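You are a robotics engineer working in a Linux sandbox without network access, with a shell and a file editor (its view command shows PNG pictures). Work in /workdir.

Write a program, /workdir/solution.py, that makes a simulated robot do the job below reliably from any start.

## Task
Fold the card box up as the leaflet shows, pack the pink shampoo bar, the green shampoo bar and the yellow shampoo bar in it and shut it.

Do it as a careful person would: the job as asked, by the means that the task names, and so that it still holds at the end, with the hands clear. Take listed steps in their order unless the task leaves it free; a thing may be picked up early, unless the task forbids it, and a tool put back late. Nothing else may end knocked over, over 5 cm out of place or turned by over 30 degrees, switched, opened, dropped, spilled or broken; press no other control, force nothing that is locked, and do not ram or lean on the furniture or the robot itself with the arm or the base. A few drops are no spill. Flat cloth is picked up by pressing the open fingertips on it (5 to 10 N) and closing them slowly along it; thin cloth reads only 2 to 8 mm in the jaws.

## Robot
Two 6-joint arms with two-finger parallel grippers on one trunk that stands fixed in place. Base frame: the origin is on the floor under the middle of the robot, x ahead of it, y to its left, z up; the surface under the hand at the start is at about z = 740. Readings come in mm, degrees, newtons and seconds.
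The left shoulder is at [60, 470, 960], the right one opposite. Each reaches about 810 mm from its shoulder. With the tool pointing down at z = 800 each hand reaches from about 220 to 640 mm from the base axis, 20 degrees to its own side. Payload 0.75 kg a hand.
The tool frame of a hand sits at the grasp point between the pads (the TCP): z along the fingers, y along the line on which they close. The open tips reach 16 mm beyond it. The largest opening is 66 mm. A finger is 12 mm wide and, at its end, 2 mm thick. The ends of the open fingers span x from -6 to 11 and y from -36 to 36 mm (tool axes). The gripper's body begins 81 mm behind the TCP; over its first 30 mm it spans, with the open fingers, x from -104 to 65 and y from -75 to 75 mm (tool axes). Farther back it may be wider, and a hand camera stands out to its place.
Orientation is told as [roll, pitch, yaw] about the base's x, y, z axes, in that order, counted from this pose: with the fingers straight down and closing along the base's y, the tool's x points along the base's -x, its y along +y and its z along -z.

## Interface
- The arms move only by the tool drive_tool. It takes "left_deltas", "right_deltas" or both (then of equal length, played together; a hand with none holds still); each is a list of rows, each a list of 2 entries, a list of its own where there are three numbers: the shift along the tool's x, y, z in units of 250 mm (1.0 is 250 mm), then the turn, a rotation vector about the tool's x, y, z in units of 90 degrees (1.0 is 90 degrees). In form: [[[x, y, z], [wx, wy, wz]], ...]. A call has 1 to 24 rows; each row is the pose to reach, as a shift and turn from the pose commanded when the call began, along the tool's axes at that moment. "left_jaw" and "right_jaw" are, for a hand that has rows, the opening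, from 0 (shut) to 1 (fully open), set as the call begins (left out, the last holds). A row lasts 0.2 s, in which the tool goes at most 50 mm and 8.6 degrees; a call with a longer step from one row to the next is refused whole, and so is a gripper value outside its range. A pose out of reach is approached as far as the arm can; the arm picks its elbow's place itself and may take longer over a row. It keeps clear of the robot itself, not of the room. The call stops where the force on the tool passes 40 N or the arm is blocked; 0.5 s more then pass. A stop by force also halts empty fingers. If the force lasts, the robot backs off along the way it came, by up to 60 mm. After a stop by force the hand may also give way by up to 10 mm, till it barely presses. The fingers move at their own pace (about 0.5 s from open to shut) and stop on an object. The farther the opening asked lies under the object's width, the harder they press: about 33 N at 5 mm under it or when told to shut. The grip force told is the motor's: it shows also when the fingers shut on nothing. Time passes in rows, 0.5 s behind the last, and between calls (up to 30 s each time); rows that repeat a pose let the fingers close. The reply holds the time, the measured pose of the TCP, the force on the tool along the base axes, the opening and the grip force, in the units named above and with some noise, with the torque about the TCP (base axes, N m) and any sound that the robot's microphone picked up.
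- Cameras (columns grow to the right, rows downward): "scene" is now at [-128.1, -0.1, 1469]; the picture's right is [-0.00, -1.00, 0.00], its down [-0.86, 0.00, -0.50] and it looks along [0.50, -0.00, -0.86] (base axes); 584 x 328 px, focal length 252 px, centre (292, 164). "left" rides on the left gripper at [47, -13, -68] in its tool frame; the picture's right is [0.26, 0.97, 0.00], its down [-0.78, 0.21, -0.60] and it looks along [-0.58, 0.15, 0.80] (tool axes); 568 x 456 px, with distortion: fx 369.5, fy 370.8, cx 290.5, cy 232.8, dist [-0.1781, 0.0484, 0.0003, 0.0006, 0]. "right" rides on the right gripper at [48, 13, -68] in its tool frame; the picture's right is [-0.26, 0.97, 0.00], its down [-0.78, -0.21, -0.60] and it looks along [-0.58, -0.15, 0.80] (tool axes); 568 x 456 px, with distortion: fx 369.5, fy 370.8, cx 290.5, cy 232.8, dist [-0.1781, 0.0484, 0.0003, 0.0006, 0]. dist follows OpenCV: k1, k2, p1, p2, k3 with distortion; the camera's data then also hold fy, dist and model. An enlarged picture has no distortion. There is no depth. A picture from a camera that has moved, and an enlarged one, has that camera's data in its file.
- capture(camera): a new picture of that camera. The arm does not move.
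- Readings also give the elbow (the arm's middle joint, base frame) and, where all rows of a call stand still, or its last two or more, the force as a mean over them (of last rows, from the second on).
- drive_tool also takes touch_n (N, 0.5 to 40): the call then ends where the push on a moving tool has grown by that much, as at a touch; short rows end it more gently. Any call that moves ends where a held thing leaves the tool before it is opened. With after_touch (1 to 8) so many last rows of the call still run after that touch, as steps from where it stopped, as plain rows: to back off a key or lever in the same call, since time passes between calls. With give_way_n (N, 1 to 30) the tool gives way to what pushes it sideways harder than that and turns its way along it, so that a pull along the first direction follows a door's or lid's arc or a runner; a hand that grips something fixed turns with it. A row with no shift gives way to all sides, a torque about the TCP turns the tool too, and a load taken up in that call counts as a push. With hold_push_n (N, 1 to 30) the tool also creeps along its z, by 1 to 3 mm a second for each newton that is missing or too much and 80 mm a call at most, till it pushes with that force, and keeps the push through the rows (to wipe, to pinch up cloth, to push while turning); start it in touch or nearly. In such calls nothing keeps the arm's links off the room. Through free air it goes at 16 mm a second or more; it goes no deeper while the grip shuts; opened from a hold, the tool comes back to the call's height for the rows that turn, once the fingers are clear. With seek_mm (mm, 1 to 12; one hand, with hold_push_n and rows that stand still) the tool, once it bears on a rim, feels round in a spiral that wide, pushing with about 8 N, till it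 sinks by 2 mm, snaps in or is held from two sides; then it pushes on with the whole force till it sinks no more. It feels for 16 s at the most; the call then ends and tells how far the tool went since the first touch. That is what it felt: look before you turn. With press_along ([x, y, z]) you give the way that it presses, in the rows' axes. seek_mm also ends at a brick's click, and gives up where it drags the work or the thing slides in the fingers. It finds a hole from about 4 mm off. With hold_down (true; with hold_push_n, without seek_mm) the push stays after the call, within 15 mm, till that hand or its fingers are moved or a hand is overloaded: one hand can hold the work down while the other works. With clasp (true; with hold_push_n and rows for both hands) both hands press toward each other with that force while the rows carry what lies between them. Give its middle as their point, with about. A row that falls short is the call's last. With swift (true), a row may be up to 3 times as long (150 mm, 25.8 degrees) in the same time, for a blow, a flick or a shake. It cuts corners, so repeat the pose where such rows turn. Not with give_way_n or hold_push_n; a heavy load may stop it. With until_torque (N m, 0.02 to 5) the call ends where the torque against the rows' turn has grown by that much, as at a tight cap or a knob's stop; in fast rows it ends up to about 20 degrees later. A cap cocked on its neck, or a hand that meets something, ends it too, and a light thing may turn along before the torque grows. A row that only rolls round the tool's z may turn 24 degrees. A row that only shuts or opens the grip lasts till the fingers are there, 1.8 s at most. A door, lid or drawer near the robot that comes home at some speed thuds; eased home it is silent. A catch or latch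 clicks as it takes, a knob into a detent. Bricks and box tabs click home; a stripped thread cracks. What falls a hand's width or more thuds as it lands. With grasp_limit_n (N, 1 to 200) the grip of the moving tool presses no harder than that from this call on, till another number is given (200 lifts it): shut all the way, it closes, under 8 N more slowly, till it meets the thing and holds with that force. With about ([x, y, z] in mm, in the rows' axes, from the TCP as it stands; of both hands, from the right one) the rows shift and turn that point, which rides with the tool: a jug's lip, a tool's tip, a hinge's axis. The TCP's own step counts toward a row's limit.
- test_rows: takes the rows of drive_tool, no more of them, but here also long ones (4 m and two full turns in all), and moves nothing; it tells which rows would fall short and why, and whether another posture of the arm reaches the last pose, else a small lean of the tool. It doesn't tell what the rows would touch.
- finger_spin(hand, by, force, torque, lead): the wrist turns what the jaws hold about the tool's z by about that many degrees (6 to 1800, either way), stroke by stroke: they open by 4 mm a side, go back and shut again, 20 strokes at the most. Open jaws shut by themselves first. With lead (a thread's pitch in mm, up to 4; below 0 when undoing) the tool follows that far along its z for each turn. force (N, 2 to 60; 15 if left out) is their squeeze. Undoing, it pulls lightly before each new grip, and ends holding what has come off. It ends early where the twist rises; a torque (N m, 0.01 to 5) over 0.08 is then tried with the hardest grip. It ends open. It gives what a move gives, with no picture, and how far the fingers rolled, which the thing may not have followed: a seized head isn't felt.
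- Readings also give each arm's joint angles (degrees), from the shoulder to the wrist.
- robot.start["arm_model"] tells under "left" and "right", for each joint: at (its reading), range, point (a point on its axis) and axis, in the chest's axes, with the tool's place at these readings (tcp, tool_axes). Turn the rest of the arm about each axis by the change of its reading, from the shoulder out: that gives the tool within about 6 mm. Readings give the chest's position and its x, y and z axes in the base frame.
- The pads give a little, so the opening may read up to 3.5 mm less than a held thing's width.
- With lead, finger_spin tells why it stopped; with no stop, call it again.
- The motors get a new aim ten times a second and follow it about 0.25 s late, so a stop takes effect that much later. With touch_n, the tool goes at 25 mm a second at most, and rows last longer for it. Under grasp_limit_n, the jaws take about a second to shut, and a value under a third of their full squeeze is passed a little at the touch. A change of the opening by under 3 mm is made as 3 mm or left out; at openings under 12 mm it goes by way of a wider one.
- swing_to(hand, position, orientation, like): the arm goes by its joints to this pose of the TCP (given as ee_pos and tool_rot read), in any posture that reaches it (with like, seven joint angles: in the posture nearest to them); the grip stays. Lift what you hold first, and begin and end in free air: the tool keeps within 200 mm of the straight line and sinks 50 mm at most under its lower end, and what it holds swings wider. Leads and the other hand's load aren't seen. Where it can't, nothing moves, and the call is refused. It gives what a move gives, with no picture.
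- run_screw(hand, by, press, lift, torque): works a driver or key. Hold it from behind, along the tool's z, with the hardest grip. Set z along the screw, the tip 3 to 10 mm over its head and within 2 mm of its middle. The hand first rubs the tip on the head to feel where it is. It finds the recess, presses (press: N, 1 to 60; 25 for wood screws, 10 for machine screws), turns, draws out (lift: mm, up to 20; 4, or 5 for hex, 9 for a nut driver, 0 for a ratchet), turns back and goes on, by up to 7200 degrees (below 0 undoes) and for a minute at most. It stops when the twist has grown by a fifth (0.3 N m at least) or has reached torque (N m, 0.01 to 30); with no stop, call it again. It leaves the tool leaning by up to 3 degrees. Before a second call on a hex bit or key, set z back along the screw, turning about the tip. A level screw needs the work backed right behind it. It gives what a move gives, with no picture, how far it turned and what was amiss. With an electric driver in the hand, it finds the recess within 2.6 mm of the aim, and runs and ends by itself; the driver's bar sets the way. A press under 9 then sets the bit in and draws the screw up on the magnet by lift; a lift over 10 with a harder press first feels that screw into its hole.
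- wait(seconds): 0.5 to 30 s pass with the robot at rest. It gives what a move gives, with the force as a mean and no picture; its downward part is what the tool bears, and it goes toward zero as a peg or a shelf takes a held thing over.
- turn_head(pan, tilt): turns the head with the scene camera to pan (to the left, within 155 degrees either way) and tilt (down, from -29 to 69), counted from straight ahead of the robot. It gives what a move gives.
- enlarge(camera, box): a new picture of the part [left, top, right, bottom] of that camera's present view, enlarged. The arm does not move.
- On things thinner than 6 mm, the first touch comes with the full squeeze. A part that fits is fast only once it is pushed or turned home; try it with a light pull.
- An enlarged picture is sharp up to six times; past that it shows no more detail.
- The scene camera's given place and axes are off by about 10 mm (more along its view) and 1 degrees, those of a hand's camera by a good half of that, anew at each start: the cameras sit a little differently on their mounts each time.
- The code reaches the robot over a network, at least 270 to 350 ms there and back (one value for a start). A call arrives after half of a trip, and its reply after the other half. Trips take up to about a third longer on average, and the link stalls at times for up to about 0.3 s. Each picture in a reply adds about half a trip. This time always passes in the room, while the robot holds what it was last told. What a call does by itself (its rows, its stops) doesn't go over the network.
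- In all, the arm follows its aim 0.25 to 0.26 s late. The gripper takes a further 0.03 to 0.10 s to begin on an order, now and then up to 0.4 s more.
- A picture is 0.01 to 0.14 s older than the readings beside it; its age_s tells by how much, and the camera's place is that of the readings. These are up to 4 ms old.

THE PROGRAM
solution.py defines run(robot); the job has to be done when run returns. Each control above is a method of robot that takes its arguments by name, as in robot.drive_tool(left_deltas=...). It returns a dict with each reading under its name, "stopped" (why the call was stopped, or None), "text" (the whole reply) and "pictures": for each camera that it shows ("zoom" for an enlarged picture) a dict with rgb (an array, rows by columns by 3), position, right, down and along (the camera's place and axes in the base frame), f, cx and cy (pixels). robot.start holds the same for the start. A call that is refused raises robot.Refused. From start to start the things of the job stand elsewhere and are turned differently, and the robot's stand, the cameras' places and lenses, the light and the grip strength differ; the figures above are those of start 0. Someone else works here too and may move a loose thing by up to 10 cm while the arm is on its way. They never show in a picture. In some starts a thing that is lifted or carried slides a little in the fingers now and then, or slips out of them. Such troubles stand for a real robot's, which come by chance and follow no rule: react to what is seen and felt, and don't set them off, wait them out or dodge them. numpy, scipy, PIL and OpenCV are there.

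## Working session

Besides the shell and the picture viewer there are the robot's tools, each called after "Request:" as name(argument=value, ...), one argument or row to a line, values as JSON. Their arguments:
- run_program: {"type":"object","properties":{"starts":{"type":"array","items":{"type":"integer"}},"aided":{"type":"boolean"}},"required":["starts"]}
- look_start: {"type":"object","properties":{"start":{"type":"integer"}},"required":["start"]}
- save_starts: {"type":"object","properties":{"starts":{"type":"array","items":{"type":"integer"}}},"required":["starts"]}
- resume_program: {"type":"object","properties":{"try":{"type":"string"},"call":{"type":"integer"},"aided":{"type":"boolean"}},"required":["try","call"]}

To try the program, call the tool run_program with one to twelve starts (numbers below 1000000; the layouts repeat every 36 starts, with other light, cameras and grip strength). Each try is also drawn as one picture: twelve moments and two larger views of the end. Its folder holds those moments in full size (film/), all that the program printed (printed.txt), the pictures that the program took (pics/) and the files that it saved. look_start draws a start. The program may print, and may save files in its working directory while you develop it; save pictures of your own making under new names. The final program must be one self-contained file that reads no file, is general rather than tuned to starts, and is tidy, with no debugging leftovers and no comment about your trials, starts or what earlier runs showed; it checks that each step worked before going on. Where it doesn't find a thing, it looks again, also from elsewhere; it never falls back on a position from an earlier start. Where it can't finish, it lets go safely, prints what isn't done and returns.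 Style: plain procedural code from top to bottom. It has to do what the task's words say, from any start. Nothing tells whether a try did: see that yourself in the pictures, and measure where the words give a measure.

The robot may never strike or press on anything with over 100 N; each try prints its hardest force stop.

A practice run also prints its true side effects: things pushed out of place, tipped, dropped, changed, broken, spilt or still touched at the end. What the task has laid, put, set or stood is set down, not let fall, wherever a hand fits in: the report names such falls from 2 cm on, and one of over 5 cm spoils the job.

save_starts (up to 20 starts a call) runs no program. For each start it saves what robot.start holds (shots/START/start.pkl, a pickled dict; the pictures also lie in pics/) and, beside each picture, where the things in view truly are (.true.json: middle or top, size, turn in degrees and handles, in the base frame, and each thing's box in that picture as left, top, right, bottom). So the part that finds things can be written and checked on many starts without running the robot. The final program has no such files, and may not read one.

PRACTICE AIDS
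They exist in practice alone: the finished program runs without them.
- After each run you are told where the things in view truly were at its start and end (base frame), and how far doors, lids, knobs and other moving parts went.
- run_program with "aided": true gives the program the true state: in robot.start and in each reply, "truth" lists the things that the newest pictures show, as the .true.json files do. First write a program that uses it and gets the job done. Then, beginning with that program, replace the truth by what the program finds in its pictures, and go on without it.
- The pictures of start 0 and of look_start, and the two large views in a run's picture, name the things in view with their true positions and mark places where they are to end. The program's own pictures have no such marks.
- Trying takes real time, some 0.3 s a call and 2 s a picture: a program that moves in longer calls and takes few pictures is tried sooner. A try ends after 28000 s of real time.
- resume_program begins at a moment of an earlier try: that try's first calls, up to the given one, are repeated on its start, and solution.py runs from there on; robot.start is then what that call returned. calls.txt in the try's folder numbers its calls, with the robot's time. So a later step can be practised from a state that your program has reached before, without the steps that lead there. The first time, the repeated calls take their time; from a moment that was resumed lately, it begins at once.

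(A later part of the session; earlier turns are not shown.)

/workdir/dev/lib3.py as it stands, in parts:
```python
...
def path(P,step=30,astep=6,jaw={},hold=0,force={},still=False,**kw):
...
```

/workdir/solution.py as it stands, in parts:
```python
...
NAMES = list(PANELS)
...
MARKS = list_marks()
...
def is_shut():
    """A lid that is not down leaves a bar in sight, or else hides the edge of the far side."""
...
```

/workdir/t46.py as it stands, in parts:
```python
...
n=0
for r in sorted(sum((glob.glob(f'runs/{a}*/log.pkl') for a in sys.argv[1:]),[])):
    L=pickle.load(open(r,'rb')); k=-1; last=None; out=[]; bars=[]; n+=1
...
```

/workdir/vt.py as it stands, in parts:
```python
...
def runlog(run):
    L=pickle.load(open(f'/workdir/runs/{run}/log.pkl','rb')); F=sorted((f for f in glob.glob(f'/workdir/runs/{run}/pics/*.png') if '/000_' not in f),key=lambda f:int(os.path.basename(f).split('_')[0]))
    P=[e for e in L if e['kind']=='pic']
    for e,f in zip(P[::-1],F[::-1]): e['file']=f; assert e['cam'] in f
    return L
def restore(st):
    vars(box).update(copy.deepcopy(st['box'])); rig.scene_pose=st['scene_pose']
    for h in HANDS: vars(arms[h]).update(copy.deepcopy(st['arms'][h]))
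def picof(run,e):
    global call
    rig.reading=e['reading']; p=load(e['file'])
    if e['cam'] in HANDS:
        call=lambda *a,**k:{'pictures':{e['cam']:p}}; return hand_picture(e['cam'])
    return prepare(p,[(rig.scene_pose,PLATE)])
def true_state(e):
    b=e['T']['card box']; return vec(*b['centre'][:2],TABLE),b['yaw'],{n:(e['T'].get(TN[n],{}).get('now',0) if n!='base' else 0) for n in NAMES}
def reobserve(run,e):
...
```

```bash
cd /workdir; cat src/6_pack.py
```

```text
# ---------------------------------------------------------------- the shampoo bars

COLOURS = ('pink', 'green', 'yellow')
HUES = {'pink': (.4, -.3), 'green': (-.31, .17), 'yellow': (.04, .57),
        'board': (-.17, -.12), 'label': (-.06, -.15), 'table': (0, 0), 'card': (.09, .1)}
BAR = np.array([(x, y, z) for x, y in [(25, 23), (23, 25), (-23, 25), (-25, 23), (-25, -23), (-23, -25),
                                      (23, -25), (25, -23)] for z in (1, 19)], float)
BOARD = np.array(list(itertools.product(np.linspace(-55, 55, 17), np.linspace(-140, 140, 41), [0])))
SLOTS = (52, 1, -50)
HOLD = 6.
HULL = np.array(list(itertools.product(np.linspace(-104, 100, 7), np.linspace(-75, 75, 5), (-68, -111))))
FINGERS = np.array(list(itertools.product((-9, 0, 9), (-44, 44), (TIP, TIP - 20))))


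def hue_mask(picture, *names):
    """Where one of these is the nearest hue.  Card in deep shade is nearly yellow, but darker and redder."""
    hue, light = picture['hue'], picture['layers'][..., 0]
    light = light - np.percentile(light, 80)
    distances = {name: np.linalg.norm(hue - usual, axis=2) for name, usual in HUES.items()}
    distances['yellow'][hue @ (-1.2, 1) + .3 * light < .2] = np.inf
    nearest = np.argmin(list(distances.values()), axis=0)
    return np.uint8(np.isin(nearest, [list(HUES).index(name) for name in names]) & (light > -1.5))


def on_level(picture, camera, pixels, z):
    """The points at height z that these pixels show."""
    rays = rays_of(picture, pixels) @ camera[1].T
    return camera[0] + rays * (z - camera[0][2]) / np.minimum(rays[..., 2:], -.01)


def in_box_axes(p):
    return (p - box.p) @ rot(UP * box.yaw)


def in_box(p):
    return np.all(np.abs(in_box_axes(p)[:2]) < (92, 68))


def floor_under(p):
    board = np.linalg.norm(job.obstacles[:, :2] - p[:2], axis=1) < 10
    return TABLE + (CARD if in_box(p) else 8 * board.any())


def find_bar(picture, camera, colour, foot=None):
    """The foot and turn of a bar, from a block fitted to the outline of its colour; or None.
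    foot is the height of a bar that does not lie on anything."""
    speck = int(max(1, 1.2 * picture['f'] / (camera[0][2] - (foot or TABLE)))) * 2 + 1
    mask = cv2.morphologyEx(hue_mask(picture, colour), cv2.MORPH_OPEN, np.ones((speck, speck)))
    pixels = np.argwhere(mask)[:, ::-1].astype(float)
    if len(pixels) < 60:
        return None
    points = on_level(picture, camera, pixels, (foot or TABLE) + 22)
    cells = np.int32((points[:, :2] + (0, 800)) / 4).clip(0, 399)
    plan = np.zeros((400, 400), np.uint8)
    plan[cells[:, 0], cells[:, 1]] = 1
    count, groups = cv2.connectedComponents(cv2.dilate(plan, np.ones((7, 7))))
    ways = np.array([(cos(a), sin(a)) for a in range(0, 360, 10)]).T
    bars = []
    for k in range(1, count):
        own = groups[cells[:, 0], cells[:, 1]] == k
        size, middle = np.ptp(points[own, :2], axis=0), points[own].mean(0)
        if size.min() < 25 or size.max() > 115 or not 150 < middle[0] < 760:
            continue
        z, extent = foot or floor_under(middle), (pixels[own] @ ways).max(0) + .5
        scale = np.linalg.norm(middle - camera[0]) / picture['f']
        unhidden = BAR[:, 2] > (11 if in_box(middle) and not foot else 0)

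        def misfit(x):
            block = project(picture, camera, (x[0], x[1], z) + BAR @ rot(UP * x[2]).T) @ ways - extent
            return scale * (block.max(0).clip(max=0) + block[unhidden].max(0).clip(min=0) / 2)

        for yaw in (0, 30, 60):
            fit = least_squares(misfit, (*middle[:2], yaw), loss='soft_l1', diff_step=1e-4)
            bars.append(SimpleNamespace(p=vec(*fit.x[:2], z), yaw=fit.x[2], error=np.abs(fit.fun).mean()))
    return min((bar for bar in bars if bar.error < 4), key=lambda bar: bar.error, default=None)


def table_picture():
    return scene_picture(np.array([(440, -200, TABLE), (440, 330, TABLE)]), 230)


def find_board(picture, near):
    """The middle of the board's top and the direction of its length, to the left, by sliding its
    outline over a view from above."""
    grid = np.dstack(np.meshgrid(*[np.arange(-320, 321, 4)] * 2, [0])).reshape(161, 161, 3)
    points = grid + (*near[:2], TABLE + 8)
    mask = hue_mask(picture, 'board', 'label', *COLOURS) & (picture['layers'][..., 2] > 0)
    plan, fits = np.float32(sample(mask, project(picture, rig.scene_pose, points))[..., 0]), []
    for yaw in range(-90, 90, 2):
        outside = (np.abs(grid[38:-38, 38:-38] @ rot(UP * yaw))[..., :2] - (55, 140)).max(2)
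        pattern = np.float32(((outside < 0) * 2 - (outside < 20)) / (outside < 0).sum())
        score = cv2.matchTemplate(plan, pattern, cv2.TM_CCORR)
        fits.append((score.max(), yaw, points[42:-42, 42:-42].reshape(-1, 3)[score.argmax()]))
    score, yaw, middle = max(fits, key=lambda fit: fit[0])
    if score < .4:
        raise Trouble('the board is not in sight')
    job.obstacles = middle + BOARD @ rot(UP * yaw).T
    return middle, rot(UP * yaw)[:, 1]


def survey():
    """Note where the bars and their board lie.  Returns the board's place."""
    picture = table_picture()
    bars = [find_bar(picture, rig.scene_pose, colour) for colour in COLOURS]
    bars = [bar for bar in bars if bar] or [locate_bar(COLOURS[0])]
    board = find_board(picture, np.mean([bar.p for bar in bars], axis=0))
    job.obstacles = np.vstack([job.obstacles] + [bar.p + BAR[1::2] @ rot(UP * bar.yaw).T + 8 * UP for bar in bars])
    return board


def make_room():
    """Push the board aside if it lies where the box must stand to be reached by both hands."""
    for _ in range(3):
        middle, way = survey()
        lack = 28 - job.obstacles[job.obstacles[:, 0] < 450, 1].min(initial=28)
        if lack < 36:
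            return
        if job.board_home is None:
            job.board_home = middle
        shove('right', middle - 155 * way - 8 * UP, (15 + lack) * way, 3)
    raise Trouble('the board is in the way')


def return_board():
    """If the board was pushed aside, move the shut box on and slide the board back."""
    if job.board_home is None:
        return
    for _ in range(4):
        middle, _ = find_board(table_picture(), job.board_home)
        by = job.board_home - middle
        if np.linalg.norm(by) < 18:
            return
        lack = corners(box.p, box.yaw)[:, 1].max() - job.obstacles[:, 1].min() - by[1]
        if lack > -5:
            shove('left', on_box(0, -90, 24), along_box(0, lack + 32), 0)
            box.p = box.p + along_box(0, lack + 15)
            if not is_shut():
                raise Trouble('the box is not seen shut at its new place')
        drag('left', middle + 80 * unit(by), .95 * by)
        park('left')
    raise Trouble('the board is not back in its place')


def grasp_axes(toward, lean):
    """The tool's axes, leaning about the line on which it closes, with the camera on the low side."""
    return axes(toward * sin(lean) - UP * cos(lean), np.cross(UP, toward))


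def lean_in_box(u):
    """How far the hand may lean in the box, with the near side and the other bars under it."""
    return 12 if u > 30 else 32


def bar_pose(u, lean, height=0):
    """The pose that holds a bar over its place."""
    allowed = min(lean, lean_in_box(u))
    height += 25 * sin(lean - allowed)
    return tips_at(on_box(u, 0, CARD + HOLD + height), grasp_axes(along_box(-1, 0), allowed))


def off_the_table(p, R):
    """How deep the hand would reach into the room beyond the board, where a low shelf stands."""
    x, y, z = (p + HULL @ R.T).T
    end = max(310, job.obstacles[:, 1].max() + 15)
    return np.min([x - 510, y - end, TABLE + 125 - z], axis=0).max(initial=0)


def crowding(p, R):
    """How deep the open fingers would reach into another bar, and the middle of that bar."""
    depths = [(25 - np.abs((p + FINGERS @ R.T - bar.p) @ rot(UP * bar.yaw))[:, :2].max(1).min(), bar.p)
              for bar in job.others]
    return max([(0, None)] + depths, key=lambda depth: depth[0])


def plan_grasp(bar, u):
    """The least lean at which the left hand reaches both a bar and its place, and the grasp."""
    ways = []
    for lean, k in itertools.product(range(0, 45, 4), range(4)):
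        toward = rot(UP * (bar.yaw + 90 * k)) @ (1, 0, 0)
        grasp = tips_at(bar.p + HOLD * UP, grasp_axes(toward, lean))
        poses = grasp, (grasp[0] - 70 * grasp[1][:, 2], grasp[1]), bar_pose(u - 8, lean), bar_pose(u - 8, lean, 60)
        room = min(4, *(leeway('left', *goal) for goal in poses))
        merit = 20 * room - lean + 10 * toward @ unit(bar.p - SHOULDER['left'])
        merit -= 5 * off_the_table(*grasp) + 3 * crowding(*grasp)[0]
        if not in_box(bar.p) or toward @ along_box(-1, 0) > .7 and lean <= lean_in_box(in_box_axes(bar.p)[0]):
            ways.append((merit, lean, grasp))
    return max(ways, key=lambda way: way[0])[1:]


def locate_bar(colour):
    """Find a bar from the head, or else from the left hand, and note where the others lie."""
    for hand in HANDS:
        park(hand)
    picture = table_picture()
    bars = {each: find_bar(picture, rig.scene_pose, each) for each in COLOURS}
    bar = bars.pop(colour)
    job.others = list(filter(None, bars.values()))
    for target in (box.p, vec(300, 120, TABLE), vec(480, 150, TABLE), vec(380, 350, TABLE)):
        if not bar:
            R = rot(UP * heading(target - SHOULDER['left'])) @ DOWN
            bar = find_bar(*glance('left', target, R, 300), colour)
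    if not bar:
        raise Trouble(f'the {colour} bar is not in sight')
    return bar


def bar_in_fingers(view, colour, foot):
    """Where a bar with its foot at this height is, seen from the left fingertips."""
    bar = find_bar(*view, colour, foot)
    return bar and (bar.p - fingertip('left')) * (1, 1, 0)


def colour_in_fingers(view, colour):
    """Which pixels of the left hand's picture show this colour close to its fingertips."""
    mask, tips = hue_mask(view[0], colour) > 0, fingertip('left')
    points = on_level(*view, np.dstack(np.indices(mask.shape)[::-1]), tips[2] + 12)
    return mask & (np.linalg.norm(points - tips, axis=2) < 42)


def holds_bar():
    return 42 < width('left') < 55


def check_hold(colour, before):
    """Look whether a bar still lies in the fingers as it did before.  Returns that view."""
    view = look_now('left')
    if not holds_bar() or colour_in_fingers(view, colour)[before].sum() < .65 * before.sum():
        raise Trouble('it has slipped')
    return view


def take_bar(colour, grasp):
    """Grip a bar by its sides, unless it is no longer where it was."""
    p, R = grasp
    travel('left', (p - 70 * R[:, 2], R), jaw=OPEN, grasp_limit_n=15)
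    go('left', grasp, step=20, hold=1)
    offset = bar_in_fingers(look_now('left'), colour, floor_under(fingertip('left')))
    if offset is None or np.linalg.norm(offset) > 9:
        return False
    grip('left', 0, 6)
    return holds_bar()


def place_bar(colour, u, lean):
    """Carry a held bar low over the table and lift it over the wall.  It goes down clear of its
    neighbour, then up to that and onto the base."""
    (p, R), tips, seen = arms['left'].aim, fingertip('left'), colour_in_fingers(look_now('left'), colour)
    held_at, clear = tips[2] - floor_under(tips), u - 9 * job.row * (colour != COLOURS[0])
    over, R_over = bar_pose(clear, lean, 60)
    go('left', (p + 32 * R[:, 2] / R[2, 2], R))
    if not in_box(p):
        before = over + along_box(0, -120)
        if holds_bar() and (p - before) @ along_box(0, -1) > 0:
            travel('left', (vec(*before[:2], p[2] + 32), R_over))
        rise('left', over[2] - pose('left')[0][2])
        check_hold(colour, seen)
        travel('left', (over, R_over))
    go('left', bar_pose(clear, lean, 30), hold=1)
    offset = bar_in_fingers(check_hold(colour, seen), colour, fingertip('left')[2] - held_at)
    shift = 0 if offset is None else np.clip(offset @ along_box(1, 0), -14, 14)
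    steps = [bar_pose(at - shift, lean, height)[0] for at, height in ((clear, 30), (clear, 7), (u, 7), (u, 0))]
    drive('left', [(step, R_over) for step in steps], push=-UP, step=10, hold=1)


def put_back(grasp):
    """Return a bar to where it was taken, high enough for one that hangs askew."""
    rise('left', TABLE + 95 - fingertip('left')[2])
    travel('left', within_reach('left', grasp[0] + 75 * UP, grasp[1]))
    go('left', grasp, step=12, hold=1)


def pack_bar(colour, u):
    """Put a bar in its place, and again until it is seen there."""
    for attempt in range(8):
        bar = locate_bar(colour)
        park('left')
        keep_in_reach()
        if in_box(bar.p):
            bar = find_bar(scene_picture(corners(box.p, box.yaw), 20), rig.scene_pose, colour)
        else:
            p, R = plan_grasp(bar, u)[1]
            bar = find_bar(*look_from('left', p - 100 * R[:, 2], R), colour)
        if not bar:
            continue
        if np.all(np.abs(in_box_axes(bar.p)[:2] - (u, 0)) < (6 + attempt / 2, 20)):
            return
        lean, grasp = plan_grasp(bar, u)
        depth, neighbour = crowding(*grasp)
        if leeway('left', *grasp) < 2 and not in_box(bar.p):
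            drag('left', bar.p + 22 * UP, 75 * unit((job.obstacles.mean(0) - bar.p) * (1, 1, 0)))
            continue
        if depth > 2 and not in_box(bar.p):
            drag('left', bar.p + 22 * UP, (depth + 10) * unit((bar.p - neighbour) * (1, 1, 0)))
            continue
        if take_bar(colour, grasp):
            try:
                place_bar(colour, u, lean)
            except Trouble as trouble:
                print(f'Carrying the {colour} bar: {trouble}.')
                if holds_bar():
                    put_back(grasp)
        grip('left', 60)
        rise('left', 90)
    raise Trouble(f'the {colour} bar is not in its place')


def pack_bars():
    """Pack the bars in a row.  It begins at the near side, unless the first bar can only be taken with
    more lean than there is room for at that end."""
    if not job.row:
        first, last = (plan_grasp(locate_bar(colour), SLOTS[0])[0] for colour in COLOURS[::2])
        job.row = 1 if first <= max(last, lean_in_box(SLOTS[0])) else -1
    for colour, u in zip(COLOURS, SLOTS[::job.row]):
        pack_bar(colour, u)
    for colour in COLOURS:
        if not in_box(locate_bar(colour).p):
            raise Trouble(f'the {colour} bar is not in the box')
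```

```bash
cd /workdir; export OMP_NUM_THREADS=1 OPENBLAS_NUM_THREADS=1; cat > t62.py <<'E'
"is_shut on every head picture of the box from the shutting step on"
from vt import *
import vt
for r in sorted(sum((glob.glob(f'runs/{a}*') for a in sys.argv[1:]),[])):
    run=r[5:]
    if not os.path.exists(r+'/log.pkl'): continue
    try: L=runlog(run)
    except Exception as e: continue
    k=0
    for e in L:
        if e['kind']=='step': k=e['k']
        if e['kind']=='pic' and e['cam']=='zoom' and k>=11 and 'file' in e and 'card box' in e['T']:
            restore(e['state']); q=picof(run,e); vt.scene_picture=lambda *a:q
            fits=[]; rf=vt.refine
            def refine(*a,**kw):
                f=rf(*a,**kw); fits.append(f); return f
            vt.refine=refine
            try: ok=vt.is_shut()
            finally: vt.refine=rf
            t=true_state(e)[2]; far=MARKS.panel==NAMES.index(('side',-1))
            best=max(((f.quality,far[f.matched].sum()/max(1,far[f.shown].sum())) for f in fits if f),default=(0,0))
            true=t['lid']>88 and t['back']>80
            print(run,e['n'],'shut' if ok else 'open','TRUE' if true else 'false','B %d L %d P %d'%(t['back'],t['lid'],t['flap']),'q %.2f far %.2f'%best,'<<<<'*(ok!=true),flush=True)
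E
nohup python3 t62.py 089 093 102 108 110 11 120 121 122 > /tmp/shut.txt 2>&1 &
sleep 2; head -c 300 solution.py; tail -3 solution.py
```

```text
"""Fold the card box as its leaflet shows, pack the three shampoo bars in it and shut it.

Lengths are in mm, angles in degrees and forces in newtons.  A pose is (position, rotation matrix).
The box frame lies in the middle of the base on the table: u runs along the front wall, v toward
the lid and         dp('END',' '.join('%s %.0f'%(SN[n],D.T.get(TN[n],{}).get('now',np.nan)) for n in NAMES[1:]))
        pickle.dump(D.log,open('log.pkl','wb')); open('dbg.txt','w').write('\n'.join(D.out)+'\n')
D.tries=9
```

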